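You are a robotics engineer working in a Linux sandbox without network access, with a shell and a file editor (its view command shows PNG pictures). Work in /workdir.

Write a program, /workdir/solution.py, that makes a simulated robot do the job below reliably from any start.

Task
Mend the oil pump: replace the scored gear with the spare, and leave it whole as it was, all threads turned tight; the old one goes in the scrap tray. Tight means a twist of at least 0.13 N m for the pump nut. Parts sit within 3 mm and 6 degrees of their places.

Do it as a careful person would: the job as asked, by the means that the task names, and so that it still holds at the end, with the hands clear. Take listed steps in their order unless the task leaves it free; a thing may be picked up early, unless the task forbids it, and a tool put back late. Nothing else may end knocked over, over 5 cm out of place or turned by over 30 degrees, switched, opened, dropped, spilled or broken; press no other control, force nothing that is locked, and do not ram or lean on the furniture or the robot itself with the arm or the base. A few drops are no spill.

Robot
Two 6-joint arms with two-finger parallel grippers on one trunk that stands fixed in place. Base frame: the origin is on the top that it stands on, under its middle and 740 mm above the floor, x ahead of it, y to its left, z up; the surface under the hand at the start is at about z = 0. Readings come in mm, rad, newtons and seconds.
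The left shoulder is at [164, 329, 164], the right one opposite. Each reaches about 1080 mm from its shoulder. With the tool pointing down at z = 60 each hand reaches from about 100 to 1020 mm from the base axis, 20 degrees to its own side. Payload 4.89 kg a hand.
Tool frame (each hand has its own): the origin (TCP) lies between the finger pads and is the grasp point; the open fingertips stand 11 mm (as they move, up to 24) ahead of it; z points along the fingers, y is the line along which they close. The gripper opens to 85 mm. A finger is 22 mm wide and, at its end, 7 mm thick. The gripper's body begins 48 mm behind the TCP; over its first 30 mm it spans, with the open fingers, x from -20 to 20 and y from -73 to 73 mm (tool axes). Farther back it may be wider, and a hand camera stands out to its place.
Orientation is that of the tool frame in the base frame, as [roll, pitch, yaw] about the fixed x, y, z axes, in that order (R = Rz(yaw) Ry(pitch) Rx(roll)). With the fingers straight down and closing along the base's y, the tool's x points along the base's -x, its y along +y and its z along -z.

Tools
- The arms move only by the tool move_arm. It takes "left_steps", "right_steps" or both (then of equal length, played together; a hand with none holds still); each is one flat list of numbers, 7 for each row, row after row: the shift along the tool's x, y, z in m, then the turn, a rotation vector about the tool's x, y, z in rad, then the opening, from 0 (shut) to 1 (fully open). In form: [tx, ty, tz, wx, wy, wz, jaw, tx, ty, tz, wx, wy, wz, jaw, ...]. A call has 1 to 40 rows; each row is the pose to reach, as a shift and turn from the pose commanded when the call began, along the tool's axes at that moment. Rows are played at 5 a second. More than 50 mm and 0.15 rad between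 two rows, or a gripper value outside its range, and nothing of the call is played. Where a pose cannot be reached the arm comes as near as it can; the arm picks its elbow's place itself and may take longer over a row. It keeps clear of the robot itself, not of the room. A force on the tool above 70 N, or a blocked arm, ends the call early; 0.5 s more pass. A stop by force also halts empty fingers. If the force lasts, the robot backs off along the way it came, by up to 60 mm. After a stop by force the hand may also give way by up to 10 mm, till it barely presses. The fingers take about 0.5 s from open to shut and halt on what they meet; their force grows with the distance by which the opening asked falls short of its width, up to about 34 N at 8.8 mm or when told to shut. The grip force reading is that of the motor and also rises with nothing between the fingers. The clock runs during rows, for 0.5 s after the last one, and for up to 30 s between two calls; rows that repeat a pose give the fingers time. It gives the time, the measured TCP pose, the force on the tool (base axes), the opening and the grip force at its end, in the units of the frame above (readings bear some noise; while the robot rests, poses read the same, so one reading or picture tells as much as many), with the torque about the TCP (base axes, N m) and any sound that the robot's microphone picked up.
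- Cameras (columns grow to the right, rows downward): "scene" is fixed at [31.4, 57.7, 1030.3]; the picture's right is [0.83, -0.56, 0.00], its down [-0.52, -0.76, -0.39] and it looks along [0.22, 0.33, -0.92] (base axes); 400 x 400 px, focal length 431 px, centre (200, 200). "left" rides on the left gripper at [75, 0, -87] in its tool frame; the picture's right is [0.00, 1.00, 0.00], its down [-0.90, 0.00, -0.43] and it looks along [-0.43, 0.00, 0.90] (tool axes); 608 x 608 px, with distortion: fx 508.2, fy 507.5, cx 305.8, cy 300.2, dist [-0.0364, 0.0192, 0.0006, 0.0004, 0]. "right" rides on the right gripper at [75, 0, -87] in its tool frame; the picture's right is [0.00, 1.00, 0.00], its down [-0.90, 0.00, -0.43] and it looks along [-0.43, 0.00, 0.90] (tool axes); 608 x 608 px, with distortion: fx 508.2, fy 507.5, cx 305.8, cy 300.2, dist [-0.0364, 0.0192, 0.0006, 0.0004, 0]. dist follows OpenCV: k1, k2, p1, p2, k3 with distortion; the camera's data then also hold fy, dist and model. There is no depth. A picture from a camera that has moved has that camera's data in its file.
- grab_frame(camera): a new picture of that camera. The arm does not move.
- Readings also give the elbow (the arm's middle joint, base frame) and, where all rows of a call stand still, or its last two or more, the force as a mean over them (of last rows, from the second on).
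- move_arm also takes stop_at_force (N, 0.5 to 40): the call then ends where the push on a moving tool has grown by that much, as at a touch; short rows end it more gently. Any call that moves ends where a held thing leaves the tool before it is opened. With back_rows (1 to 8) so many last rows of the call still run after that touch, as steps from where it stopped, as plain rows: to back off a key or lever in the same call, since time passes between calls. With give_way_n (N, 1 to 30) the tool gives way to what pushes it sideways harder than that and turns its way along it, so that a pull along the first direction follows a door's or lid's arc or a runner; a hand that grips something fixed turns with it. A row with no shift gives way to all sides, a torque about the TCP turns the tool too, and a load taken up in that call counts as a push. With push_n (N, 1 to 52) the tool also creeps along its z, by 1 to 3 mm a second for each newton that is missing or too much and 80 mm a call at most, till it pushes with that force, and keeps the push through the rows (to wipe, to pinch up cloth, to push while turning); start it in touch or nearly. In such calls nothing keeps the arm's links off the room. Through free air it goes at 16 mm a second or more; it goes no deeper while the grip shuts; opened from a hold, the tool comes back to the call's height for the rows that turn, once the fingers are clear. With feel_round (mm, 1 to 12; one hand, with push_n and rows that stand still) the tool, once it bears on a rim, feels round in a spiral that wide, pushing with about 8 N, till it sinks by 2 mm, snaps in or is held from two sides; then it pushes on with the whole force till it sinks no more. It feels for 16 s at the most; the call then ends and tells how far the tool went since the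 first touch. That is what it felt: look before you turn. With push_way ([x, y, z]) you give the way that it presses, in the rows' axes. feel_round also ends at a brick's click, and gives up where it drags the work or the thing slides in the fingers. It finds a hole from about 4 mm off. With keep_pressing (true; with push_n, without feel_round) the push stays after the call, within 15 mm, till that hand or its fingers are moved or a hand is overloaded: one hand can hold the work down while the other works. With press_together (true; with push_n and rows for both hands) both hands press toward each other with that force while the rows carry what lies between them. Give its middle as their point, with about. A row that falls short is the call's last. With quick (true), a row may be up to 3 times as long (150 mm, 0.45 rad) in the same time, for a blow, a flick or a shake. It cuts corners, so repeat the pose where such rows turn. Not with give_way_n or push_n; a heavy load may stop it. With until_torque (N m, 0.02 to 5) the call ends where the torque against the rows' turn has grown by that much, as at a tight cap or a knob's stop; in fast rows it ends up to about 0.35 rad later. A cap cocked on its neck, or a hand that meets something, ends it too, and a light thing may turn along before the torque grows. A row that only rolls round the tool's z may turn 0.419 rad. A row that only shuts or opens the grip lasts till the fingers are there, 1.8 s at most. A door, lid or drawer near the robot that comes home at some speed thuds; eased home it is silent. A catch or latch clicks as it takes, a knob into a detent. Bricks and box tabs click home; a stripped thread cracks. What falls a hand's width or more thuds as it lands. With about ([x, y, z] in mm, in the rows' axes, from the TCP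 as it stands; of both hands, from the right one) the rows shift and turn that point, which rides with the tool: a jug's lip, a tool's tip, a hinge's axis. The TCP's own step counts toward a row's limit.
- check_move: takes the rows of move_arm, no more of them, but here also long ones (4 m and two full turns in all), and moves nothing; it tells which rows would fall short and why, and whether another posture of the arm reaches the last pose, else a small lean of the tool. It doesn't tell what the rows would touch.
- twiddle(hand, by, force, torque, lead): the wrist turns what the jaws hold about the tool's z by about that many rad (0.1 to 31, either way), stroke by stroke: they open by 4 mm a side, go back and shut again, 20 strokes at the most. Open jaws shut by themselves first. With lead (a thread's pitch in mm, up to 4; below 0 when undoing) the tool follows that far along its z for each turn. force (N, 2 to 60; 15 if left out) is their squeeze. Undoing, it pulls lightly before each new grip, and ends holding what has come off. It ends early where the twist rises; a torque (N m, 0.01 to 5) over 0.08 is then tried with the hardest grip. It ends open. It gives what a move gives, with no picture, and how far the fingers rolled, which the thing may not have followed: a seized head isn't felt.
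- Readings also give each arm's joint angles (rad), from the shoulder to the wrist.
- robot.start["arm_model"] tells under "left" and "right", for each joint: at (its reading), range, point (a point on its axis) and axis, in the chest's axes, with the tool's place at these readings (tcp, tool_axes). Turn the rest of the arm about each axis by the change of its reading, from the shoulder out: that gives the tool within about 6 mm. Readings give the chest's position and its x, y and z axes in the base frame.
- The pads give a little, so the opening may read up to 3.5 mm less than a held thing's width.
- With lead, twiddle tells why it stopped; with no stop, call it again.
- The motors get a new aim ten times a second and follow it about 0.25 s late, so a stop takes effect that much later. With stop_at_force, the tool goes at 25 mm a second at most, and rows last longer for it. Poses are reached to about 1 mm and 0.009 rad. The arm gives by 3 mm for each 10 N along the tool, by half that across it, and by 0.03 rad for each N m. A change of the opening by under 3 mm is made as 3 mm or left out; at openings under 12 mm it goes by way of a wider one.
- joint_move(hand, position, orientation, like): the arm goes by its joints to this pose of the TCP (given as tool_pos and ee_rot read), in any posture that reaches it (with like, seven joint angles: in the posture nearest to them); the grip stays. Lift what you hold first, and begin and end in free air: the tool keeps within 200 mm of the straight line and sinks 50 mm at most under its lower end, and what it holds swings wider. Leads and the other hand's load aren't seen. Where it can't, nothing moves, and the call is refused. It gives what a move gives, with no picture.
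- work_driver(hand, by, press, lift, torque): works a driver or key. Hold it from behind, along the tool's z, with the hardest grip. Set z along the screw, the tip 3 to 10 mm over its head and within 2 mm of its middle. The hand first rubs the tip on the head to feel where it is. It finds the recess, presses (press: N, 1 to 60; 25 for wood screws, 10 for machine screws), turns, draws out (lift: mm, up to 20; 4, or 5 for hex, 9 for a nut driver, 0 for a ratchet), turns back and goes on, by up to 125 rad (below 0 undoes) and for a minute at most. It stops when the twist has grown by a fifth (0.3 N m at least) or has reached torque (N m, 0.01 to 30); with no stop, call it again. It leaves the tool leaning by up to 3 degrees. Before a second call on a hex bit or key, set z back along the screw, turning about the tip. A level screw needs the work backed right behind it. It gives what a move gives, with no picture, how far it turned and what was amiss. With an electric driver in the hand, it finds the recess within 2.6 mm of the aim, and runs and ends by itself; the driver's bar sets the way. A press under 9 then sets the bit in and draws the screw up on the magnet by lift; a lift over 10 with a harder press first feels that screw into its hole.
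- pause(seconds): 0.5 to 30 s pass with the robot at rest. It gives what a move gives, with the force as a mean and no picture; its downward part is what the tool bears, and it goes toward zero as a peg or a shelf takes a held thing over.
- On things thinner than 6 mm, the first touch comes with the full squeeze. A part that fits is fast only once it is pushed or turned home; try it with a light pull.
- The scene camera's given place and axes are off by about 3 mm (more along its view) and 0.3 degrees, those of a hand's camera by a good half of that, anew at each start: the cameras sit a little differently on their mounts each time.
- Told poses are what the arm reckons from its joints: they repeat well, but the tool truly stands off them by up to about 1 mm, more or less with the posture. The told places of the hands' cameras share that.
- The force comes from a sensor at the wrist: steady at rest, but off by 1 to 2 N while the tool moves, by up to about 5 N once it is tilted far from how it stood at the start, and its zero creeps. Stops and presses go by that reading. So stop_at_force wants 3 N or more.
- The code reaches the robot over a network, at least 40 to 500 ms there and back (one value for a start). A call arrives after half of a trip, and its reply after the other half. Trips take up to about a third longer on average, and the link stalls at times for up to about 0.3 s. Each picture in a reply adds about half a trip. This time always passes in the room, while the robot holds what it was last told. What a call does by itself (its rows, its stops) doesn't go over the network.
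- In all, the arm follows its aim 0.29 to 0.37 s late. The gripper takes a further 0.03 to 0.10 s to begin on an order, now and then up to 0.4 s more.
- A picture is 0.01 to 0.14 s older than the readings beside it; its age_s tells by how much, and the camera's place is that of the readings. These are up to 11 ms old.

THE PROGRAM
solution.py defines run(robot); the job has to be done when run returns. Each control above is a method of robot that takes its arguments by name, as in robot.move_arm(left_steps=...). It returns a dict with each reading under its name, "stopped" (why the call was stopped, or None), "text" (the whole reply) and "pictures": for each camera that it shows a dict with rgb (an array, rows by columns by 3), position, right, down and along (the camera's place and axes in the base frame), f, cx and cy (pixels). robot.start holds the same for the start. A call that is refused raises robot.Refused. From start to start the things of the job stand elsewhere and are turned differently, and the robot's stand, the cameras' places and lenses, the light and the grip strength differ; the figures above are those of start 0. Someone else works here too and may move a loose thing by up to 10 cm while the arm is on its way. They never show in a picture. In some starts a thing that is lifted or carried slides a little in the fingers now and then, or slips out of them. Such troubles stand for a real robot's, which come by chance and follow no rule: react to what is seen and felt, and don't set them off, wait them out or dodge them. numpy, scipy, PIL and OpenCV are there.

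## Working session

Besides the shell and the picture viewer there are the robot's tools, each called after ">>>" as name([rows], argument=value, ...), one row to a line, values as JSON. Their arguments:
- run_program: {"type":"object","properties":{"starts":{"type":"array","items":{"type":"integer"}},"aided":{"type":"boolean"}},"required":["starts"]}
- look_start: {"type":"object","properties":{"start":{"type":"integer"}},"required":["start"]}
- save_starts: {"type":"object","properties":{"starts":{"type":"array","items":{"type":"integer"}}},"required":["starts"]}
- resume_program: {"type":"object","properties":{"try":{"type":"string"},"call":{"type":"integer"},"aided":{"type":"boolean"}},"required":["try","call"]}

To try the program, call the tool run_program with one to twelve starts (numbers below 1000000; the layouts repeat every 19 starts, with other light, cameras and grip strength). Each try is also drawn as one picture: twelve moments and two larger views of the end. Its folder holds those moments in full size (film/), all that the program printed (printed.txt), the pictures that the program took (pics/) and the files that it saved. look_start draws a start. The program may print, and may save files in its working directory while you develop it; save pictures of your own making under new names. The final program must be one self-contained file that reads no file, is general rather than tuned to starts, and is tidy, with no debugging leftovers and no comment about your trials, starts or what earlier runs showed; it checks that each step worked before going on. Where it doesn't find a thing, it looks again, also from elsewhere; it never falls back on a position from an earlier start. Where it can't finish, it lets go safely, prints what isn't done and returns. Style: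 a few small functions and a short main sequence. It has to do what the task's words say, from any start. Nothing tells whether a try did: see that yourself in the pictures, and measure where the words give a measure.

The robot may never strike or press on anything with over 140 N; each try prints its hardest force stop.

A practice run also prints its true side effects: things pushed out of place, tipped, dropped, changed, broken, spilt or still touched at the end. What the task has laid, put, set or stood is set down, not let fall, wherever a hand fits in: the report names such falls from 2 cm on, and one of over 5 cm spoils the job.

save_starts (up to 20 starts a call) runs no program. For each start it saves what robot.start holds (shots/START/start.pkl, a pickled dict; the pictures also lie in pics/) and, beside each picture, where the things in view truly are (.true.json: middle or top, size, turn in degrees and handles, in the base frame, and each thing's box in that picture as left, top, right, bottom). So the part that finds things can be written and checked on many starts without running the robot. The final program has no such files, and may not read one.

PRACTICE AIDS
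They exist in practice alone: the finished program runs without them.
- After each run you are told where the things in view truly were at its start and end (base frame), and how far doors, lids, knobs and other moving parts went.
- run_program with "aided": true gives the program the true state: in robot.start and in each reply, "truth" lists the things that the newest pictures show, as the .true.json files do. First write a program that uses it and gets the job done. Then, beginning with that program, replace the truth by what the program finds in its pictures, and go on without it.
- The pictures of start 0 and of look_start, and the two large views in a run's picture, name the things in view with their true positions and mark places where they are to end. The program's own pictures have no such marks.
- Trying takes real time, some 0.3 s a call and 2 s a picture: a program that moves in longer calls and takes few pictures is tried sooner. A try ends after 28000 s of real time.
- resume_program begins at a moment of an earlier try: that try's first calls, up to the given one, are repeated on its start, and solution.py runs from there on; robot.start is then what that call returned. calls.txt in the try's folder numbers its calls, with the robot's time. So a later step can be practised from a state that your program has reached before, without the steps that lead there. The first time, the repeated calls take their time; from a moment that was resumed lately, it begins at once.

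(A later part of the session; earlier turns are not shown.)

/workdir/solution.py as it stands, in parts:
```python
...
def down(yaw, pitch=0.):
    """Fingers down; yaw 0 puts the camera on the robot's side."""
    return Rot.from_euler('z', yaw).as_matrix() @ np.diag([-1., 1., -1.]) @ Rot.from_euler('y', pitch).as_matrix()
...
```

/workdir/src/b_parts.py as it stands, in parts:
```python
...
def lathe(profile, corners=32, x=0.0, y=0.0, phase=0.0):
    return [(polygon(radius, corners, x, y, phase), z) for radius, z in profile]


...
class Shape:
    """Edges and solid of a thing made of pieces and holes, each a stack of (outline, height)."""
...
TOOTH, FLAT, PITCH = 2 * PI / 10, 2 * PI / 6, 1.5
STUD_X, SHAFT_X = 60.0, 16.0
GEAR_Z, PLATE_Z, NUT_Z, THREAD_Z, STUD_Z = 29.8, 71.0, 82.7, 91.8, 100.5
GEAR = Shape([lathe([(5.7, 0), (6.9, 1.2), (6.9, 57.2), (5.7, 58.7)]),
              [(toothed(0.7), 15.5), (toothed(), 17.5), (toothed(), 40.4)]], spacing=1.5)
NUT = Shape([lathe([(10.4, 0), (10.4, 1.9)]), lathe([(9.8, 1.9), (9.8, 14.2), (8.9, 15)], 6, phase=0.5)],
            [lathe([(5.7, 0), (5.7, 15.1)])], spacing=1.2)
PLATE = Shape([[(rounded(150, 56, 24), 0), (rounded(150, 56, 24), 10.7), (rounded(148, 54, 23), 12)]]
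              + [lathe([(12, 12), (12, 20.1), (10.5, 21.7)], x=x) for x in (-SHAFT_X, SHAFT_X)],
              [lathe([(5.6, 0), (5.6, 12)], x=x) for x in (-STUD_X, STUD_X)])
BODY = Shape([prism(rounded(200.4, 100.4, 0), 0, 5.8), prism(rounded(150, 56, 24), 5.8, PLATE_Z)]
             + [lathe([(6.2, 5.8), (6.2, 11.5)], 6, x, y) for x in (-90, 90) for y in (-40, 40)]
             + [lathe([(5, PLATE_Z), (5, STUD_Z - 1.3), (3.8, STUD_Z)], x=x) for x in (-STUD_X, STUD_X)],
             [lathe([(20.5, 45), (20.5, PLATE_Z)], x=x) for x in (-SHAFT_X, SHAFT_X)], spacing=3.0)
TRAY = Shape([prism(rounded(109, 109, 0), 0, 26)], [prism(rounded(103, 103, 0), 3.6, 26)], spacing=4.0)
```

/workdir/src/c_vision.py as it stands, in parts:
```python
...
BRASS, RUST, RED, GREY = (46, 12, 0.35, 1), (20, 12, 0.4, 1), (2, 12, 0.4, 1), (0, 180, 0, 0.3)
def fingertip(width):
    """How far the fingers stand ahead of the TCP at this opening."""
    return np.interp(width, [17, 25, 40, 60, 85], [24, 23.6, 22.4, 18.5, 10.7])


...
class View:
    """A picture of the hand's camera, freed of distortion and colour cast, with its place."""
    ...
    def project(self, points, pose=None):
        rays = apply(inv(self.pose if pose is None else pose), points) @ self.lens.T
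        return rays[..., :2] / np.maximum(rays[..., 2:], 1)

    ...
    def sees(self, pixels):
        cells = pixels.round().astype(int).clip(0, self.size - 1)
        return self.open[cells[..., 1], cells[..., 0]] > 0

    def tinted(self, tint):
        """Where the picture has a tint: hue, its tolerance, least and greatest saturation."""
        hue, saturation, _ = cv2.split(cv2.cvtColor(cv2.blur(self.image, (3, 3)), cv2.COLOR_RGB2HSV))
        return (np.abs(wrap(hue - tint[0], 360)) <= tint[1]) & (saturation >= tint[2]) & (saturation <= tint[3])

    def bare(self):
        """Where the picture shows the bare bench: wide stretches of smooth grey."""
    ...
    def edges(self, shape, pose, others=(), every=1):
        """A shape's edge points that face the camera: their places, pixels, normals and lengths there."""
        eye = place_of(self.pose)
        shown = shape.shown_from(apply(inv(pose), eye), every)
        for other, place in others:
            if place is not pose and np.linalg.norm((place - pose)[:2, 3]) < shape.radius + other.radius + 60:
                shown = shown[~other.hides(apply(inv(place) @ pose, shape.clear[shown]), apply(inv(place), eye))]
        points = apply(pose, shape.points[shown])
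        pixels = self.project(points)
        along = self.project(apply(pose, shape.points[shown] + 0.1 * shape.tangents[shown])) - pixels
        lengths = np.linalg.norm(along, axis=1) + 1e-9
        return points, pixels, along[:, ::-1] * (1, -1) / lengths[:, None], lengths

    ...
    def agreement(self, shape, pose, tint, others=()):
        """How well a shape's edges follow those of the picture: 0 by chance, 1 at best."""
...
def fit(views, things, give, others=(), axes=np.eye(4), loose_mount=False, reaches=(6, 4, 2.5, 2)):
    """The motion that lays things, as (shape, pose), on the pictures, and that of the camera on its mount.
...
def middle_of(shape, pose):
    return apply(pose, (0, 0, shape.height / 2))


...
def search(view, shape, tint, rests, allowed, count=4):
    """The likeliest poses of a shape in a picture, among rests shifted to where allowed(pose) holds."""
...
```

```bash
cd /workdir && cat > src/a_head.py <<'E'
"""Mend the gear oil pump: swap the scored gear for the spare and close the pump again.

Lengths are in mm and poses are 4 x 4 matrices in the base frame. The right hand does the work.
Parts are found by laying their edge models over the pictures of that hand's camera.
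"""
from dataclasses import dataclass

import cv2
import numpy as np
from numpy.lib.stride_tricks import sliding_window_view
from scipy import ndimage
from scipy.optimize import least_squares
from scipy.spatial.transform import Rotation

PI = np.pi
inv, norm = np.linalg.inv, np.linalg.norm


class Failed(Exception):
    """A step did not work."""


# ---------------------------------------------------------------- poses

def shift(x=0.0, y=0.0, z=0.0):
    pose = np.eye(4)
    pose[:3, 3] = x, y, z
    return pose


def turn(x=0.0, y=0.0, z=0.0):
    return turned(Rotation.from_rotvec([x, y, z]))


def turned(rotation):
    pose = np.eye(4)
    pose[:3, :3] = rotation.as_matrix()
    return pose


def nudge(six):
    return shift(*six[:3]) @ turn(*six[3:])


def apply(pose, points):
    return np.asarray(points) @ pose[:3, :3].T + pose[:3, 3]


def place_of(pose):
    return pose[:3, 3].copy()


def heading(pose):
    return np.arctan2(pose[1, 0], pose[0, 0])


def tilt(pose):
    return np.arccos(np.clip(pose[2, 2], -1, 1))


def wrap(angle, period=2 * PI):
    return (angle + period / 2) % period - period / 2


def upright(pose):
    return shift(*place_of(pose)) @ turn(z=heading(pose))
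E
sed -i 's/np\.linalg\.norm/norm/g' src/b_parts.py src/c_vision.py
cat >> src/b_parts.py <<'E'
PORTS = Shape([lathe([(11, 0), (11, 96)], 12)])
E
cat > src/d_hand.py <<'E'


# ---------------------------------------------------------------- the arm

OPEN, SHUT = 85.0, 0.0
DOWN = turn(y=PI)
Z, YAW, LEAN = np.eye(6)[2:5]


def pose_of(stance):
    """A stance is x, y, z, yaw, lean and tip of the tool; with no lean and tip the fingers point down."""
    return shift(*stance[:3]) @ turned(Rotation.from_euler("ZYX", stance[3:])) @ DOWN


def stance_of(pose, near):
    """The stance of a tool pose, with its yaw within half a turn of near."""
    yaw, lean, tip = Rotation.from_matrix((pose @ DOWN)[:3, :3]).as_euler("ZYX")
    return np.r_[place_of(pose), near + wrap(yaw - near), lean, tip]


def between(start, end, step, swing=0.14):
    """The stances from start to end, a row apart; a plain roll takes longer rows."""
    gap = end - start
    if norm(gap[:3]) < 3 and norm(gap[4:]) < 0.02:
        swing = max(swing, 0.39)
    count = int(max(1, np.ceil(norm(gap[:3]) / step), np.ceil(norm(gap[3:]) / swing)))
    return list(np.linspace(start, end, count + 1)[1:])


def hand_points(width):
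    """Points on the underside of fingers, body, camera and wrist, in the tool frame."""
    half, tip = width / 2, fingertip(width)
    plates = [(-11, 11, half + 1, half + 7, tip), (-9, 9, half + 7, half + 15, tip - 14),
              (-14, 14, half + 15, half + 25, tip - 40), (-20, 20, 0, 73, -48), (-40, 105, 0, 26, -68),
              (-50, 50, 0, 50, -170)]
    return np.array([(x, y * side, z) for x0, x1, y0, y1, z in plates for side in (-1, 1)
                     for x in np.linspace(x0, x1, 2 + int((x1 - x0) / 7))
                     for y in np.linspace(y0, y1, 2 + int((y1 - y0) / 7))])


class Hand:
    """One arm: where it is, where it was told to be, and what it carries."""

    def __init__(self, robot, side):
        self.robot, self.side = robot, side
        self.read(robot.start)
        self.aim, self.jaw = self.stance, OPEN
        self.held = self.grip = self.white = None
        self.mount = np.eye(4)

    def read(self, reply):
        joints = reply[self.side + "_joint angles"]
        self.pose = shift(*reply[self.side + "_tool_pos"]) @ turned(
            Rotation.from_euler("xyz", reply[self.side + "_ee_rot"]))
        self.stance = stance_of(self.pose, joints[0] - joints[6])
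        self.mid_yaw = joints[0]
        self.width = reply[self.side + "_gripper_width"]
        self.push = reply[self.side + "_force"][2]
        self.stopped = reply["stopped"] or ""

    def rows(self, stances):
        steps = [inv(pose_of(self.aim)) @ pose_of(stance) for stance in stances]
        return {self.side + "_steps": [
            float(value) for step in steps
            for value in (*step[:3, 3] / 1000, *Rotation.from_matrix(step[:3, :3]).as_rotvec(), self.jaw / OPEN)]}

    def reaches(self, *way):
        """Whether the arm can go through these stances."""
        stances = [s for a, b in zip([self.aim, *way], way) for s in between(a, b, 120, 0.6)]
        return "short" not in self.robot.check_move(**self.rows(stances[:40]))["text"]

    def go(self, *way, step=42, **stops):
        """Move through these stances; tells whether one of the stops asked for ended the move."""
        stances = [s for a, b in zip([self.aim, *way], way) for s in between(a, b, step)]
        for k in range(0, len(stances), 40):
            reply = self.robot.move_arm(**self.rows(stances[k:k + 40]), **stops)
            self.read(reply)
            short = "out of reach" in reply["text"]
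            self.aim = self.stance if self.stopped or short else stances[k:k + 40][-1]
            if self.held and ("left the tool" in self.stopped or self.width < self.held.width / 2):
                raise Failed(f"the {self.held.name} slipped out of the fingers")
            if short or (self.stopped and not (stops and "asked" in self.stopped)):
                raise Failed("the arm did not get there: " + (self.stopped or "out of reach"))
            if self.stopped:
                return True
        return False

    def set_jaw(self, jaw):
        self.jaw = jaw
        self.go(self.aim, self.aim)

    def let_go(self, jaw):
        self.held = None
        self.set_jaw(jaw)

    def twiddle(self, **options):
        self.held = None
        self.read(self.robot.twiddle(hand=self.side, **options))
        self.aim, self.jaw = self.stance, self.width

    def look(self):
        """Take a picture; the hand has to be at rest in free air."""
        reply = self.robot.grab_frame(camera=self.side)
        view = View(reply["pictures"][self.side], self.pose, self.width, self.mount, self.white)
        self.aim, self.white = self.stance, view.white
        return view


def park(hand):
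    """Swing the left arm out to its side, away from the work."""
    base = np.array([60.0, 420.0])
    arm = hand.aim[:2] - base
    start = np.arctan2(arm[1], arm[0])
    hand.go(*[np.r_[base + radius * np.array([np.cos(angle), np.sin(angle)]), 420, hand.aim[3] + angle - start, 0, 0]
              for radius, angle in np.linspace((norm(arm), start), (560, 2.1), 13)])
E
cat > src/e_bench.py <<'E'


# ---------------------------------------------------------------- what is known of the bench

@dataclass(eq=False)
class Part:
    name: str
    shape: Shape
    tint: tuple
    period: float = 2 * PI  # the turn about its axis after which it looks the same
    grasp_z: float = 0.0    # the TCP's height over its foot when it is held
    width: float = 0.0      # its width between the fingers
    pose: np.ndarray = None

    def middle(self):
        return middle_of(self.shape, self.pose)

    def spins(self, pose):
        """The pose, turned about the part's axis in every way that looks different."""
        count = round(self.period / 0.1)
        return [pose @ turn(z=wrap(k * self.period / count, self.period)) for k in range(count)]

    def rests(self, z, fallen):
        """The poses in which it can rest on a level of this height, with its middle over the origin."""
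        centred = shift(z=-self.shape.height / 2)
        if not fallen:
            return self.spins(shift(z=z))
        rests = [] if self.shape is GEAR else self.spins(shift(z=z + self.shape.height / 2) @ turn(x=PI) @ centred)
        if self.shape in LYING:
            height, slope, roll = LYING[self.shape]
            rests += [shift(z=z + height) @ turn(z=yaw) @ turn(y=slope) @ turn(z=roll) @ centred
                      for yaw in np.arange(48) * PI / 24]
        return rests


LYING = {GEAR: (18.4, PI / 2, TOOTH / 2), NUT: (9.5, PI / 2 + 0.15, 0)}


class Bench:
    """The parts, and maps of where the bench is bare and how high things stand on it."""
    CELL, CORNER, SIZE = 3.0, np.array([-150.0, -450.0]), np.array([300, 360])

    def __init__(self):
        self.body, self.ports = Part("pump", BODY, GREY), Part("ports", PORTS, BRASS)
        self.tray = Part("scrap tray", TRAY, RED, PI / 2)
        self.plate = Part("end plate", PLATE, GREY, PI, 21.5, 56)
        self.nuts = [Part(name, NUT, BRASS, FLAT, 28.3, 17) for name in ("first nut", "second nut")]
        self.drive, self.scored, self.spare = (Part(name, GEAR, tint, TOOTH, 68, 14) for name, tint in (
            ("drive gear", GREY), ("scored gear", RUST), ("spare gear", GREY)))
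        self.parts = [self.body, self.ports, self.tray, self.plate, *self.nuts, self.drive, self.scored, self.spare]
        self.places = np.moveaxis(np.indices(self.SIZE), 0, 2) * self.CELL + self.CORNER
        self.bare = np.zeros(self.SIZE, bool)

    def seat(self, x, z):
        """A pose on the pump's long axis."""
        return self.body.pose @ shift(x, 0, z)

    def cells(self, points):
        cells = np.round((points[..., :2] - self.CORNER) / self.CELL).astype(int).clip(0, self.SIZE - 1)
        return cells[..., 0], cells[..., 1]

    def things(self, *without):
        return [(part.shape, part.pose) for part in self.parts if part.pose is not None and part not in without]

    def note_bare(self, views):
        pixels = [view.project(np.dstack([self.places, np.zeros(self.SIZE)])) for view in views]
        for view, spots in zip(views, pixels):
            self.bare &= ~view.sees(spots)
        for view, spots in zip(views, pixels):
            self.bare |= cv2.remap(view.bare().astype(np.uint8), spots.astype(np.float32), None, cv2.INTER_NEAREST) > 0

    def heights(self, *without):
        """How high the known parts stand."""
        heights = np.zeros(self.SIZE)
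        for shape, pose in self.things(*without):
            cloud = apply(pose, shape.cloud)
            np.maximum.at(heights, self.cells(cloud), cloud[:, 2])
        return ndimage.grey_closing(heights, 2)

    def explained(self):
        """Where the bench is bare or a known part stands."""
        return self.bare | ndimage.maximum_filter(self.heights() > 0, 7)

    def dangers(self, *without):
        """Heights to keep over: known parts with a margin, and unknown things, taken to be as high as wide."""
        depth = ndimage.distance_transform_edt(~self.explained()) * self.CELL
        unknown = np.where(depth > self.CELL, np.minimum(20 + 2 * depth, 270), 0)
        return ndimage.maximum_filter(np.maximum(self.heights(*without), unknown), 5)

    def roominess(self, span):
        return ndimage.uniform_filter(self.explained().astype(float), int(span / self.CELL))

    def hiding_places(self, part, z):
        """A test of whether the part can lie somewhere on the level of this height."""
        heights = self.heights(part)
        likely = (np.abs(heights - z) < 8) & (~self.bare | (heights > 0))
        likely &= self.roominess(2 * part.shape.radius + 80) > 0.55
        distance = ndimage.distance_transform_edt(~likely) * self.CELL if likely.any() else np.full(self.SIZE, np.inf)
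        return lambda pose, slack: distance[self.cells(middle_of(part.shape, pose))] <= slack + 5

    def is_twin(self, part, pose):
        """Whether another part of the same shape is known to be at this pose."""
        return any(shape is part.shape and norm(middle_of(shape, place) - middle_of(shape, pose)) < 12
                   for shape, place in self.things(part))

    def free_spots(self, part):
        """Upright poses on the bare bench with room round the part, the nearest first."""
        room = ndimage.distance_transform_edt(ndimage.binary_closing(self.bare) & (self.heights(part) == 0)) * self.CELL
        crowding = 1 - self.roominess(2 * part.shape.radius + 170)
        centres = self.places[::4, ::4][room[::4, ::4] > 35]
        spots = []
        for swing in (0, PI / 2):
            turning = turn(z=heading(self.body.pose) + swing)
            outline = apply(turning, part.shape.points[::8])[:, :2]
            lack = np.maximum(35 - room[self.cells(centres[:, None] + outline)].min(1), 0)
            costs = norm(centres - part.middle()[:2], axis=1) + 600 * crowding[self.cells(centres)] + 12 * lack
            spots += [(cost + 40 * swing, shift(*centre) @ turning)
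                      for cost, centre in zip(costs[lack < 18], centres[lack < 18])]
        distinct = []
        for _, spot in sorted(spots, key=lambda hit: hit[0]):
            if len(distinct) < 6 and all(norm(place_of(spot - other)) > 30 for other in distinct):
                distinct.append(spot)
        return distinct
E
cat > src/f_work.py <<'E'


# ---------------------------------------------------------------- looking and handling

SURVEY = [np.array([x, y, z, 0, 0.445, 0]) for x, y, z in (
    (290, 160, 420), (370, 260, 360), (300, 20, 360), (420, 110, 360), (200, 210, 340), (300, -140, 360))]
YAWS = np.arange(-1.57, 3.7, 0.26)
SURE = 0.3
TRIES = 6


class Worker:
    """The right hand at the bench: finds parts, picks them up and puts them down."""

    def __init__(self, robot):
        self.hand, self.bench = Hand(robot, "right"), Bench()

    def choose(self, stances, jaw, part=None):
        """The reachable one of these stances that keeps the hand clearest of everything but the part."""
        solid, dangers, points = self.bench.heights(part), self.bench.dangers(part), hand_points(jaw)
        ranked = []
        for rank, stance in enumerate(stances):
            hand = apply(pose_of(stance), points)
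            cells = self.bench.cells(hand)
            if (hand[:, 2] > solid[cells]).all():
                crowding = np.maximum(dangers[cells] + 3 - hand[:, 2], 0).mean()
                ranked.append((10 * crowding + 0.3 * abs(stance[3] - self.hand.aim[3]) + 0.4 * abs(stance[3] - 0.8), rank))
        for _, rank in sorted(ranked)[:20]:
            above = np.r_[stances[rank][:2], max(stances[rank][2], 170), stances[rank][3:]]
            if self.hand.reaches(np.r_[self.hand.aim[:2], max(self.hand.aim[2], 170), self.hand.aim[3:]],
                                 above, stances[rank]):
                return stances[rank]
        raise Failed("the hand has no room there")

    def come_over(self, stance):
        """Carry hand and load over everything on the way, to this stance or straight above it."""
        hand, top = self.hand, max(stance[2], self.hand.aim[2])
        points, dangers = hand_points(max(hand.jaw, hand.width)), self.bench.dangers(hand.held)
        if hand.held:
            points = np.vstack([points, apply(hand.grip, hand.held.shape.points)])
        for passing in [hand.aim, *between(hand.aim, stance, 5, 0.07)]:
            passed = apply(pose_of(passing), points)
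            top = max(top, passing[2] + (dangers[self.bench.cells(passed)] - passed[:, 2]).max() + 9)
        start, end = (np.r_[spot[:2], top, spot[3:]] for spot in (hand.aim, stance))
        hand.go(start, end, end)

    def look_from(self, stance):
        self.come_over(stance)
        if self.hand.aim[2] > stance[2] + 1:
            self.hand.go(stance, stance)
        return self.hand.look()

    def survey(self, stances):
        self.hand.set_jaw(OPEN)
        views = [self.look_from(stance) for stance in stances if self.hand.reaches(stance)]
        self.bench.note_bare(views)
        return views

    def settle(self, part, views, pose, give, reaches=(6, 4, 2.5, 2)):
        """Fit a part to the pictures from this pose on; gives its worst agreement with them and the pose."""
        others = self.bench.things(part)
        pose = fit(views, [(part.shape, pose)], give, others, reaches=reaches)[0] @ pose
        return min(view.agreement(part.shape, pose, part.tint, others) for view in views), pose

    def inspect(self, part, guess):
        """Look at a place from close by, from two sides, and note the part's pose if it is there."""
        middle = middle_of(part.shape, guess)
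        height = max(middle[2] + 60 + 1.2 * part.shape.radius, 120)
        stance = self.choose([np.r_[middle[:2], height, yaw, 0, 0] for yaw in YAWS[::2]], OPEN, part)
        self.hand.jaw = OPEN
        aside = np.r_[25 * pose_of(stance)[:3, 1], 0, 0, 0]
        views = [self.look_from(stance + side * aside) for side in (-1, 1)]
        level = self.bench.heights(part)[self.bench.cells(middle)]
        near = lambda pose, slack: (norm(middle_of(part.shape, pose)[:2] - middle[:2]) < 45 + slack
                                    and (slack or not self.bench.is_twin(part, pose)))
        best = 0, None
        for rests in (part.spins(shift(*-middle[:2]) @ guess), part.rests(level, False), part.rests(level, True)):
            for _, pose in search(views[0], part.shape, part.tint, rests, near, 2) if rests else []:
                pose = self.settle(part, views[:1], pose, (2, 2, 0, 0, 0, 0.05), (4, 2.5))[1]
                best = max(best, self.settle(part, views, pose, (3, 3, 3, 0.03, 0.03, 0.05)), key=lambda hit: hit[0])
            if best[0] > SURE + 0.15:
                break
        if best[0] < SURE or self.bench.is_twin(part, best[1]):
            return False
        part.pose = best[1] @ turn(z=round(heading(inv(best[1]) @ guess) / part.period) * part.period)
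        return True

    def candidates(self, part, views, fallen):
        """Where the survey's pictures suggest that the part lies, the likeliest first."""
        bench, hits = self.bench, []
        top = bench.heights(part)[bench.cells(place_of(bench.seat(42, 0)))]
        for z in (0, top) if fallen and part is not bench.tray else (0,):
            rests = part.rests(z, False) + (part.rests(z, True)[::2] if fallen else [])
            hits += [hit for view in views for hit in search(view, part.shape, part.tint, rests,
                                                             bench.hiding_places(part, z))]
        distinct = []
        for score, pose in sorted(hits, key=lambda hit: -hit[0]):
            middle = middle_of(part.shape, pose)
            if score > 0.2 and not bench.is_twin(part, pose) and all(
                    norm(middle - middle_of(part.shape, other)) > 25 for other in distinct):
                distinct.append(pose)
        return distinct[:3]

    def find(self, part):
        """Bring the part's pose up to date: look where it last was, then all over the bench."""
        last = part.pose
        if last is not None and self.inspect(part, last):
            return
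        part.pose = None
        for stances, fallen in ((SURVEY[:3], last is not None), (SURVEY[3:], True)):
            for guess in self.candidates(part, self.survey(stances), fallen):
                if last is not None and tilt(guess) < 0.5:
                    guess = guess @ turn(z=round(heading(inv(guess) @ last) / part.period) * part.period)
                with suppress(Failed):
                    if self.inspect(part, guess):
                        return
        raise Failed(f"the {part.name} is nowhere to be seen")

    def grasps(self, part):
        """Tool poses that hold an upright part from above."""
        step = {PLATE: PI, NUT: FLAT, GEAR: PI / 12}[part.shape]
        first = PI / 2 if part.shape is NUT else 0
        return [upright(part.pose) @ shift(z=part.grasp_z) @ turn(z=first + yaw) @ DOWN
                for yaw in np.arange(0, 2 * PI - 0.01, step)]

    def pick(self, part):
        """Take hold of a part that was just found, after a last look from above it."""
        hand, jaw = self.hand, part.width + 17
        stance = self.choose([stance_of(grasp, 1.0) for grasp in self.grasps(part)], jaw, part)
        hand.jaw = jaw
        view = self.look_from(stance + 55 * Z)
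        score, pose = self.settle(part, [view], part.pose, (1.5, 1.5, 0.2, 0.003, 0.003, 0.03))
        if score < SURE:
            raise Failed(f"the {part.name} is no longer where it was")
        stance = stance_of(pose @ inv(part.pose) @ pose_of(stance), stance[3])
        stance[4:], part.pose = 0, pose
        hand.go(stance + 45 * Z)
        if hand.go(stance + 12 * Z, stance, step=4, stop_at_force=7):
            raise Failed(f"the fingers met something on their way to the {part.name}")
        self.take_hold(part)

    def take_hold(self, part):
        hand = self.hand
        hand.set_jaw(SHUT)
        if not -3.5 < hand.width - part.width < 4.5:
            raise Failed(f"the fingers missed the {part.name}")
        hand.held, hand.grip = part, inv(hand.pose) @ part.pose
        hand.grip = shift(y=-middle_of(part.shape, hand.grip)[1]) @ hand.grip

    def check_grip(self):
        """See how the held part sits in the fingers, for it may have slid."""
        hand, part = self.hand, self.hand.held
        view, best = hand.look(), (0, None)
        for slide, swing in [(0, 0)] + [(slide, swing) for slide in (0, 3, 6, 9) for swing in (0, -0.12, 0.12)][1:]:
            pose = hand.pose @ shift(z=slide + 15) @ turn(y=swing) @ shift(z=-15) @ hand.grip
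            pose = fit([view], [(part.shape, pose)], (1.5, 0.4, 2, 0.005, 0.03, 0.03), axes=hand.pose,
                       reaches=(7, 5, 3, 2))[0] @ pose
            best = max(best, (view.agreement(part.shape, pose, part.tint), pose), key=lambda hit: hit[0])
            if best[0] > 0.55:
                break
        if best[0] > 0.2:
            hand.grip = inv(hand.pose) @ best[1]

    def put(self, goals, exact=False):
        """Lower the held part onto one of the goals, till it touches; gives the goal and how far short it ended."""
        hand, part = self.hand, self.hand.held
        stances = [stance_of(goal @ inv(hand.grip), 1.0) for goal in goals]
        stance = self.choose(stances, part.width + 17, part)
        goal = next(goal for goal, other in zip(goals, stances) if other is stance)
        self.come_over(stance + 8 * Z)
        if exact:
            self.check_grip()
            stance = stance_of(goal @ inv(hand.grip), stance[3])
            hand.go(np.r_[stance[:2], hand.aim[2], stance[3:]])
        try:
            hand.go(stance + 5 * Z, step=2 if exact else 5, stop_at_force=7) or hand.go(
                stance - 6 * Z, step=1, stop_at_force=4)
        finally:
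            part.pose = hand.pose @ hand.grip
        return goal, part.pose[2, 3] - goal[2, 3]

    def release(self):
        hand = self.hand
        hand.let_go(hand.held.width + 17)
        hand.go(hand.aim + 50 * Z)
E
sed -i 's/^from dataclasses import dataclass/from contextlib import suppress\nfrom dataclasses import dataclass/' src/a_head.py
cat > src/g_steps.py <<'E'


# ---------------------------------------------------------------- the steps of the job

TIGHT = 0.22
STROKE = 5 * FLAT


def closed_pump(pose):
    return [(BODY, pose), (PLATE, pose @ shift(z=PLATE_Z))]


def spot_pump(bench, views):
    """The pose of the closed pump in the survey's pictures."""
    roominess, best = bench.roominess(330), (SURE, None)
    for view in views:
        for _, plate in search(view, PLATE, GREY, bench.plate.rests(PLATE_Z, False),
                               lambda pose, slack: slack or roominess[bench.cells(place_of(pose))] > 0.4, 2):
            pose = plate @ shift(z=-PLATE_Z)
            pose = fit(views, closed_pump(pose), (3, 3, 0, 0, 0, 0.05))[0] @ pose
            score = np.mean([other.agreement(*thing, GREY, closed_pump(pose)[:1])
                             for other in views for thing in closed_pump(pose)])
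            best = max(best, (score, pose), key=lambda hit: hit[0])
    return best[1]


def locate_pump(worker):
    """Find the pump, and from all round it learn how the camera sits on the hand."""
    hand, bench = worker.hand, worker.bench
    for stances in (SURVEY[:3], SURVEY[3:]):
        views = worker.survey(stances)
        pose = spot_pump(bench, views)
        if pose is not None:
            break
    else:
        raise Failed("the pump is nowhere to be seen")
    bench.body.pose = pose
    close = [worker.look_from(np.r_[pose[:2, 3], 160, yaw, 0, 0]) for yaw in (-PI / 2, 0, PI / 2, PI)]
    motion, mount = fit(views + close, closed_pump(pose), (3, 3, 0, 0, 0, 0.03), loose_mount=True,
                        reaches=(12, 8, 6, 4, 3, 2, 2))
    bench.body.pose, hand.mount = motion @ pose, hand.mount @ mount
    bench.plate.pose = bench.seat(0, PLATE_Z)
    if min(view.agreement(PLATE, bench.plate.pose, GREY) for view in close) < SURE:
        raise Failed("the pump does not look as it should")
    bench.ports.pose = bench.seat(0, 25) @ turn(x=PI / 2) @ shift(z=-48)
    for nut, x in zip(bench.nuts, (-STUD_X, STUD_X)):
        nut.pose = bench.seat(x, NUT_Z)


def is_at(part, goal, across, along):
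    """Whether the part stands upright at the goal, within so many mm across and along its axis."""
    offset = place_of(inv(goal) @ part.pose)
    return norm(offset[:2]) < across and abs(offset[2]) < along and tilt(part.pose) < 0.08


def roll_nut(hand, way, **stops):
    """One stroke with the held nut, along its thread: up for way 1, down for way -1."""
    roll = hand.mid_yaw + way * 2.75 - hand.aim[3]
    return hand.go(hand.aim + roll * (YAW + Z * PITCH / (2 * PI)), **stops)


def regrip_nut(worker, way):
    hand, nut = worker.hand, worker.hand.held
    nut.pose = hand.pose @ hand.grip
    hand.let_go(nut.width + 11)
    hand.go(hand.aim - way * STROKE * YAW)
    worker.take_hold(nut)


def is_on_thread(hand):
    """Pull lightly at the held nut."""
    rest, height, push = hand.aim, hand.stance[2], hand.push
    hand.go(rest + 3 * Z, rest + 3 * Z)
    caught = hand.stance[2] - height < 1.5 or push - hand.push > 4
    if caught:
        hand.go(rest)
    return caught


def take(worker, part):
    """Get a part that was just found into the hand, upright and free to be lifted."""
    hand, bench = worker.hand, worker.bench
    if tilt(part.pose) > 0.3:
        raise Failed(f"the {part.name} has fallen over")
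    worker.pick(part)
    if part in bench.nuts and any(is_at(part, bench.seat(x, NUT_Z), 4, 14) for x in (-STUD_X, STUD_X)):
        for _ in range(14):
            if not is_on_thread(hand):
                return
            roll_nut(hand, 1)
            if not is_on_thread(hand):
                return
            regrip_nut(worker, 1)
        raise Failed(f"the {part.name} does not come off")


def set_aside(worker, part):
    """Take a part off the pump and stand it on the bench."""
    worker.survey(SURVEY[:1])
    worker.find(part)
    if part.pose[2, 3] < 30 and tilt(part.pose) < 0.1:
        return
    spots = worker.bench.free_spots(part)
    take(worker, part)
    for spot in spots:
        turns = [0] if part.shape is PLATE else np.arange(12) * PI / 6
        if worker.put([spot @ turn(z=angle) for angle in turns])[1] < 8:
            return worker.release()
    raise Failed(f"there is no place for the {part.name}")


def tell_gears(worker):
    """See which of the two gears in the open pump is the scored one, by its rust."""
    bench = worker.bench
    worker.hand.jaw = OPEN
    view = worker.look_from(np.r_[place_of(bench.seat(0, 150)), wrap(heading(bench.body.pose) - 0.8, PI) + 0.8, 0, 0])
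    seats = [bench.seat(x, GEAR_Z) for x in (-SHAFT_X, SHAFT_X)]
    pixels = [view.edges(GEAR, seat, bench.things())[1].round().astype(int) for seat in seats]
    rust = [view.tinted(RUST)[spots[:, 1], spots[:, 0]].mean() for spots in pixels]
    if max(rust) < 2 * min(rust) + 0.1:
        raise Failed("neither gear looks scored")
    bench.drive.pose, bench.scored.pose = (seats[k] for k in np.argsort(rust))


def is_in_tray(bench):
    inside = apply(inv(bench.tray.pose), bench.scored.middle())
    return np.abs(inside[:2]).max() < 48 and inside[2] < 40


def scrap(worker):
    """Take the scored gear out and stand it in the tray."""
    bench = worker.bench
    worker.find(bench.tray)
    worker.find(bench.scored)
    if not is_in_tray(bench):
        take(worker, bench.scored)
        worker.put([upright(bench.tray.pose) @ shift(z=3.6) @ turn(z=angle) for angle in np.arange(12) * PI / 6])
        worker.release()
        worker.find(bench.tray)
        worker.find(bench.scored)
    if not is_in_tray(bench):
        raise Failed("the scored gear is not in the tray")


def meshing_pose(worker):
    """The pose in the empty pocket in which a gear meshes with the drive gear."""
    bench, drive = worker.bench, worker.bench.drive
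    side = np.sign(apply(inv(bench.body.pose), place_of(drive.pose))[0])
    worker.hand.jaw = OPEN
    view = worker.look_from(np.r_[place_of(drive.pose)[:2], 150, wrap(heading(bench.body.pose) - 0.8, PI) + 0.8, 0, 0])
    score, pose = max((worker.settle(drive, [view], spin, (0.5, 0.5, 0.3, 0, 0, 0.05), (4, 3, 2))
                       for spin in drive.spins(drive.pose)), key=lambda hit: hit[0])
    if score < 0.15:
        raise Failed("the drive gear's teeth cannot be made out")
    drive.pose = pose
    return bench.seat(-side * SHAFT_X, GEAR_Z) @ turn(z=TOOTH / 2 - heading(inv(bench.body.pose) @ pose))


def insert(worker, part, seat, turns):
    """Put the held part into its seat, trying a little differently where it catches."""
    for x, y, angle in [(0, 0, 0), (0, 0, 0), (0.8, 0, 0.08), (-0.8, 0, -0.08), (0, 0.8, 0.16), (0, -0.8, -0.16)]:
        goal = seat @ shift(x, y) @ turn(z=angle * (part.shape is GEAR))
        if worker.put([goal @ turn(z=other) for other in turns], exact=True)[1] < 2.5:
            return
    raise Failed(f"the {part.name} does not go into its seat")


def refit(worker, part, seat, turns):
    """Bring a part from the bench into its seat, and see that it sits there."""
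    worker.find(part)
    if not is_at(part, seat, 2, 2):
        take(worker, part)
        insert(worker, part, seat, turns)
        worker.release()
        worker.find(part)
    if not is_at(part, seat, 2, 2):
        raise Failed(f"the {part.name} is not in its seat")


def fit_spare(worker):
    refit(worker, worker.bench.spare, meshing_pose(worker), np.arange(10) * TOOTH)


def fit_plate(worker):
    refit(worker, worker.bench.plate, worker.bench.seat(0, PLATE_Z), [0])


def fasten(worker, nut, x):
    """Run a nut down its stud and turn it tight."""
    hand, seat = worker.hand, worker.bench.seat(x, NUT_Z)
    worker.find(nut)
    if is_at(nut, seat, 2, 6):
        worker.pick(nut)
    else:
        take(worker, nut)
        insert(worker, nut, seat @ shift(z=THREAD_Z - NUT_Z), np.arange(12) * PI / 6)
        hand.go(hand.aim - Z)
    for _ in range(10):
        if roll_nut(hand, -1, until_torque=0.12) or (hand.pose @ hand.grip)[2, 3] < NUT_Z + 1.8:
            break
        regrip_nut(worker, -1)
    nut.pose = seat
    for _ in range(3):
        hand.twiddle(by=12, lead=PITCH, force=30, torque=TIGHT)
        if hand.stopped:
            break
    tight = "torque asked for" in hand.stopped
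    hand.go(hand.aim + 50 * Z)
    worker.find(nut)
    if not (tight and is_at(nut, seat, 2, 1.5)):
        raise Failed(f"the {nut.name} is not tight")


def recover(worker):
    """After a mishap: set down what is still held, and lift the hand clear."""
    hand = worker.hand
    if hand.held and hand.width > hand.held.width / 2:
        with suppress(Failed):
            part = hand.held
            hand.go(np.r_[hand.aim[:2], 20, hand.aim[3:]], step=3, stop_at_force=5)
            part.pose = hand.pose @ hand.grip
    with suppress(Failed):
        hand.let_go(min(max(hand.jaw, hand.width + 14), OPEN))
        hand.go(np.r_[hand.aim[:2], max(hand.aim[2], 170), hand.aim[3:]])


def attempt(worker, step, *arguments):
    """Do a step, starting it again from a fresh look whenever it fails."""
    for _ in range(TRIES):
        try:
            step(worker, *arguments)
            return True
        except (Failed, worker.hand.robot.Refused) as trouble:
            print("Trouble:", trouble)
            recover(worker)
    return False


def run(robot):
    with suppress(Failed):
        park(Hand(robot, "left"))
    worker = Worker(robot)
    first, second = worker.bench.nuts
    steps = [("find the pump", locate_pump),
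             ("take off the first nut", set_aside, first),
             ("take off the second nut", set_aside, second),
             ("take off the end plate", set_aside, worker.bench.plate),
             ("tell which gear is scored", tell_gears),
             ("put the scored gear in the scrap tray", scrap),
             ("fit the spare gear", fit_spare),
             ("put the end plate back", fit_plate),
             ("tighten the first nut", fasten, first, -STUD_X),
             ("tighten the second nut", fasten, second, STUD_X)]
    while steps and attempt(worker, *steps[0][1:]):
        steps.pop(0)
    with suppress(Failed):
        worker.hand.go(np.r_[worker.hand.aim[:2], 320, worker.hand.aim[3:]])
    print("Not done: " + "; ".join(step[0] for step in steps) if steps else "The pump is mended.")
E
cat > dev/hook.py <<'E'


# ======== development hook (not part of the final program)
import pickle, time as _time, traceback, os
_log=open('log.txt','w'); _S={'clock':0,'n':0,'truth':[],'calls':0}
def L(*a): print('%6.1f #%d'%(_S['clock'],_S['calls']),*a,file=_log,flush=True)
def P(p): return 'None' if p is None else '(%.1f %.1f %.1f|%.1f %.1f)'%(*p[:3,3],np.degrees(heading(p)),np.degrees(tilt(p)))
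def F(v,n=1): return '('+' '.join(f'{x:.{n}f}' for x in v)+')'
def TR(part,pose):
    if pose is None: return ''
    m=middle_of(part.shape,pose); ts=[t for t in _S['truth'] or [] if 'centre' in t]
    if not ts: return ''
    t=min(ts,key=lambda t:norm(np.array(t['centre'])-m)+(0 if part.name.split()[-1][:4] in t['name'] or part.name[:5] in t['name'] else 30))
    return 'T %s %s yaw %s tilt %s d=%s'%(t['name'],F(t['centre'],0),t.get('yaw'),t.get('tilt'),F(m-t['centre']))
class _Robot:
    def __init__(s,r): s.r=r; s.start=r.start; s.Refused=r.Refused
    def __getattr__(s,name):
        def f(**kw):
            r=getattr(s.r,name)(**kw); _S['calls']+=1
            _S['clock']=r.get('clock',_S['clock'])
            if name=='grab_frame': _S['truth']=r.get('truth'); _S['pic']=r['pictures'][kw['camera']]
            elif name=='check_move':
                if 'short' in r['text']: L('      check',r['text'][:170])
            else:
                extra=[l[:200] for l in r['text'].split('\n') if not l.startswith(('clock','left_','right_','chest','right joints allow','left joints allow','stopped'))]
                o={k:v for k,v in kw.items() if 'steps' not in k}
                L('      ',name[:4],len(kw.get('right_steps',[]))//7,o or '',F(r['right_tool_pos']),'y%.2f'%(r['right_joint angles'][0]-r['right_joint angles'][6]),'w',r['right_gripper_width'],'F',F(r['right_force']),'Tz',r['right_wrist_torque'][2],(r['stopped'] or '')[:110],*extra)
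            return r
        return f
def _wrap(owner,name,after):
    f=getattr(owner,name) if owner else globals()[name]
    def g(*a,**k):
        t=_time.process_time(); r=f(*a,**k); after(r,_time.process_time()-t,*a); return r
    setattr(owner,name,g) if owner else globals().__setitem__(name,g)
def _look(v,dt,h):
    _S['n']+=1; n='v%03d'%_S['n']; p=dict(_S['pic']); cv2.imwrite(n+'.png',p.pop('rgb')[...,::-1]); v.n=n
    pickle.dump(dict(pic=p,tool=h.pose,width=h.width,mount=h.mount,white=h.white,truth=_S['truth'],grip=h.grip,held=h.held and h.held.name,poses={q.name:q.pose for q in _S['w'].bench.parts}),open(n+'.pkl','wb')); L('    look',n)
_wrap(Hand,'look',_look)
_wrap(Worker,'__init__',lambda r,dt,w,_:_S.__setitem__('w',w))
_wrap(Worker,'settle',lambda r,dt,w,part,views,*a:L('    settle',part.name,len(views),'%.2f'%r[0],P(r[1])))
_wrap(Worker,'inspect',lambda r,dt,w,part,g:L('  INSPECT',part.name,r,P(part.pose),TR(part,part.pose),'cpu %.1f'%dt))
_wrap(Worker,'candidates',lambda r,dt,w,part,*a:L('  CAND',part.name,*map(P,r),'cpu %.1f'%dt))
_wrap(Worker,'pick',lambda r,dt,w,part,*a:L('  PICK',part.name,P(part.pose),TR(part,part.pose),'w',w.hand.width))
_wrap(Worker,'put',lambda r,dt,w,*a:L('  PUT',P(r[0]),'short %.1f'%r[1]))
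_cg=Worker.check_grip
def _check(w):
    h=w.hand; old=h.grip; r=_cg(w); d=h.grip@inv(old); part=h.held
    L('  GRIP',part.name,'moved',F(middle_of(part.shape,h.grip)-middle_of(part.shape,old)),F(np.degrees(Rotation.from_matrix(d[:3,:3]).as_rotvec())),TR(part,h.pose@h.grip)); return r
Worker.check_grip=_check
_wrap(None,'locate_pump',lambda r,dt,w:L('PUMP',P(w.bench.body.pose),F(w.hand.mount[:3,3])))
_at=attempt
def attempt(w,step,*a):
    L('STEP',step.__name__,*[getattr(x,'name',x) for x in a]); return _at(w,step,*a)
_print=print
def print(*a,**k):
    if 'file' not in k: L('PRINT',*a); a=('%.0f'%_S['clock'],*a)
    _print(*a,**k)
_run=run
def run(robot):
    try: _run(_Robot(robot))
    except Exception: print(traceback.format_exc()[-900:])
E
cat > dev/build.sh <<'E'
#!/bin/bash
cd /workdir; cat src/[a-z]_*.py > solution.py
[ "$1" = final ] || cat dev/hook.py $@ >> solution.py
python3 -c "exec(open('/workdir/solution.py').read().split('# ======== dev')[0])" && wc -l solution.py
E
chmod +x dev/build.sh; dev/build.sh
```

```text
1125 solution.py
```

>>> run_program(starts=[2,9], aided=true)

```text
start 2: the program ran to its end; ended at 590 s after 363 calls; force stops 0; side effects: none; picture: runs/015_start2/film.png
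truly, at the start (base frame, mm): spare middle [120.0, 152.0, 29.0], turned 74.0 degrees; pump end plate middle [350.0, 55.0, 81.0], turned -90.0 degrees; pump nut middle [350.0, 115.0, 90.0], turned -90.0 degrees; pump nut middle [350.0, -5.0, 90.0], turned -90.0 degrees; scrap tray top [397.0, 212.0, 4.0], turned -95.0 degrees; leaflet middle [616.0, 116.0, 133.0], turned -82.0 degrees; leaflet middle [589.0, -375.0, 133.0], turned -90.0 degrees; shop rag middle [958.0, 379.0, 154.0], its own corners [[955.0, 274.0, 143.0], [944.0, 377.0, 141.0], [985.0, 495.0, 141.0], [922.0, 369.0, 141.0]], 42% lying open; starter motor middle [949.0, -111.0, 182.0], turned -100.0 degrees
truly, at the end (base frame, mm): drive gear middle [350.0, 71.0, 52.0], turned -90.0 degrees; spare middle [120.0, 152.0, 29.0], turned 74.0 degrees; pump end plate middle [162.0, 29.0, 11.0], turned -90.0 degrees; pump nut middle [246.0, 66.0, 8.0], turned -61.0 degrees; pump nut middle [245.0, -6.0, 8.0], turned -150.0 degrees; scored gear middle [397.0, 213.0, 33.0], turned -95.0 degrees; scrap tray top [397.0, 212.0, 4.0], turned -95.0 degrees; scrap tray middle [397.0, 212.0, 13.0], turned -95.0 degrees; gear block middle [260.0, 255.0, 12.0], turned -90.0 degrees; leaflet middle [616.0, 116.0, 133.0], turned -82.0 degrees
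16 Trouble: the arm did not get there: out of reach
24 Trouble: the arm did not get there: out of reach
400 Trouble: the arm did not get there: out of reach
408 Trouble: the arm did not get there: out of reach
416 Trouble: the arm did not get there: out of reach
424 Trouble: the arm did not get there: out of reach
496 Trouble: the arm did not get there: out of reach
514 Trouble: the arm did not get there: out of reach
532 Trouble: the arm did not get there: out of reach
550 Trouble: the arm did not get there: out of reach
568 Trouble: the arm did not get there: out of reach
586 Trouble: the arm did not get there: out of reach
590 Not done: fit the spare gear; put the end plate back; tighten the first nut; tighten the second nut

start 9: the program ran to its end; ended at 572 s after 347 calls; force stops 0; side effects: none; picture: runs/015_start9/film.png
truly, at the start (base frame, mm): spare middle [192.0, -3.0, 29.0], turned -157.0 degrees; pump end plate middle [300.0, 105.0, 81.0], turned -90.0 degrees; pump nut middle [300.0, 165.0, 90.0], turned -90.0 degrees; pump nut middle [300.0, 45.0, 90.0], turned -90.0 degrees; scrap tray top [173.0, 123.0, 4.0], turned -69.0 degrees; shop rag middle [908.0, 429.0, 154.0], its own corners [[905.0, 324.0, 143.0], [894.0, 427.0, 141.0], [935.0, 545.0, 141.0], [872.0, 419.0, 141.0]], 42% lying open; leaflet middle [509.0, 243.0, 133.0], turned -82.0 degrees; leaflet middle [539.0, -325.0, 133.0], turned -90.0 degrees; outlet holder middle [205.0, -140.0, 40.0], turned -90.0 degrees
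truly, at the end (base frame, mm): drive gear middle [300.0, 121.0, 52.0], turned -90.0 degrees; spare middle [192.0, -3.0, 29.0], turned -157.0 degrees; pump end plate middle [114.0, -103.0, 11.0], turned -90.0 degrees; pump nut middle [294.0, 257.0, 8.0], turned -151.0 degrees; pump nut middle [403.0, -6.0, 8.0], turned -151.0 degrees; scored gear middle [174.0, 124.0, 33.0], turned -69.0 degrees; scrap tray top [173.0, 123.0, 4.0], turned -69.0 degrees; leaflet middle [509.0, 243.0, 133.0], turned -82.0 degrees; gear block middle [210.0, 305.0, 12.0], turned -90.0 degrees; scrap tray middle [173.0, 123.0, 13.0], turned -69.0 degrees
15 Trouble: the arm did not get there: out of reach
23 Trouble: the arm did not get there: out of reach
397 Trouble: neither gear looks scored
412 Trouble: the arm did not get there: out of reach
479 Trouble: the arm did not get there: out of reach
497 Trouble: the arm did not get there: out of reach
515 Trouble: the arm did not get there: out of reach
533 Trouble: the arm did not get there: out of reach
550 Trouble: the arm did not get there: out of reach
568 Trouble: the arm did not get there: out of reach
572 Not done: fit the spare gear; put the end plate back; tighten the first nut; tighten the second nut
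```

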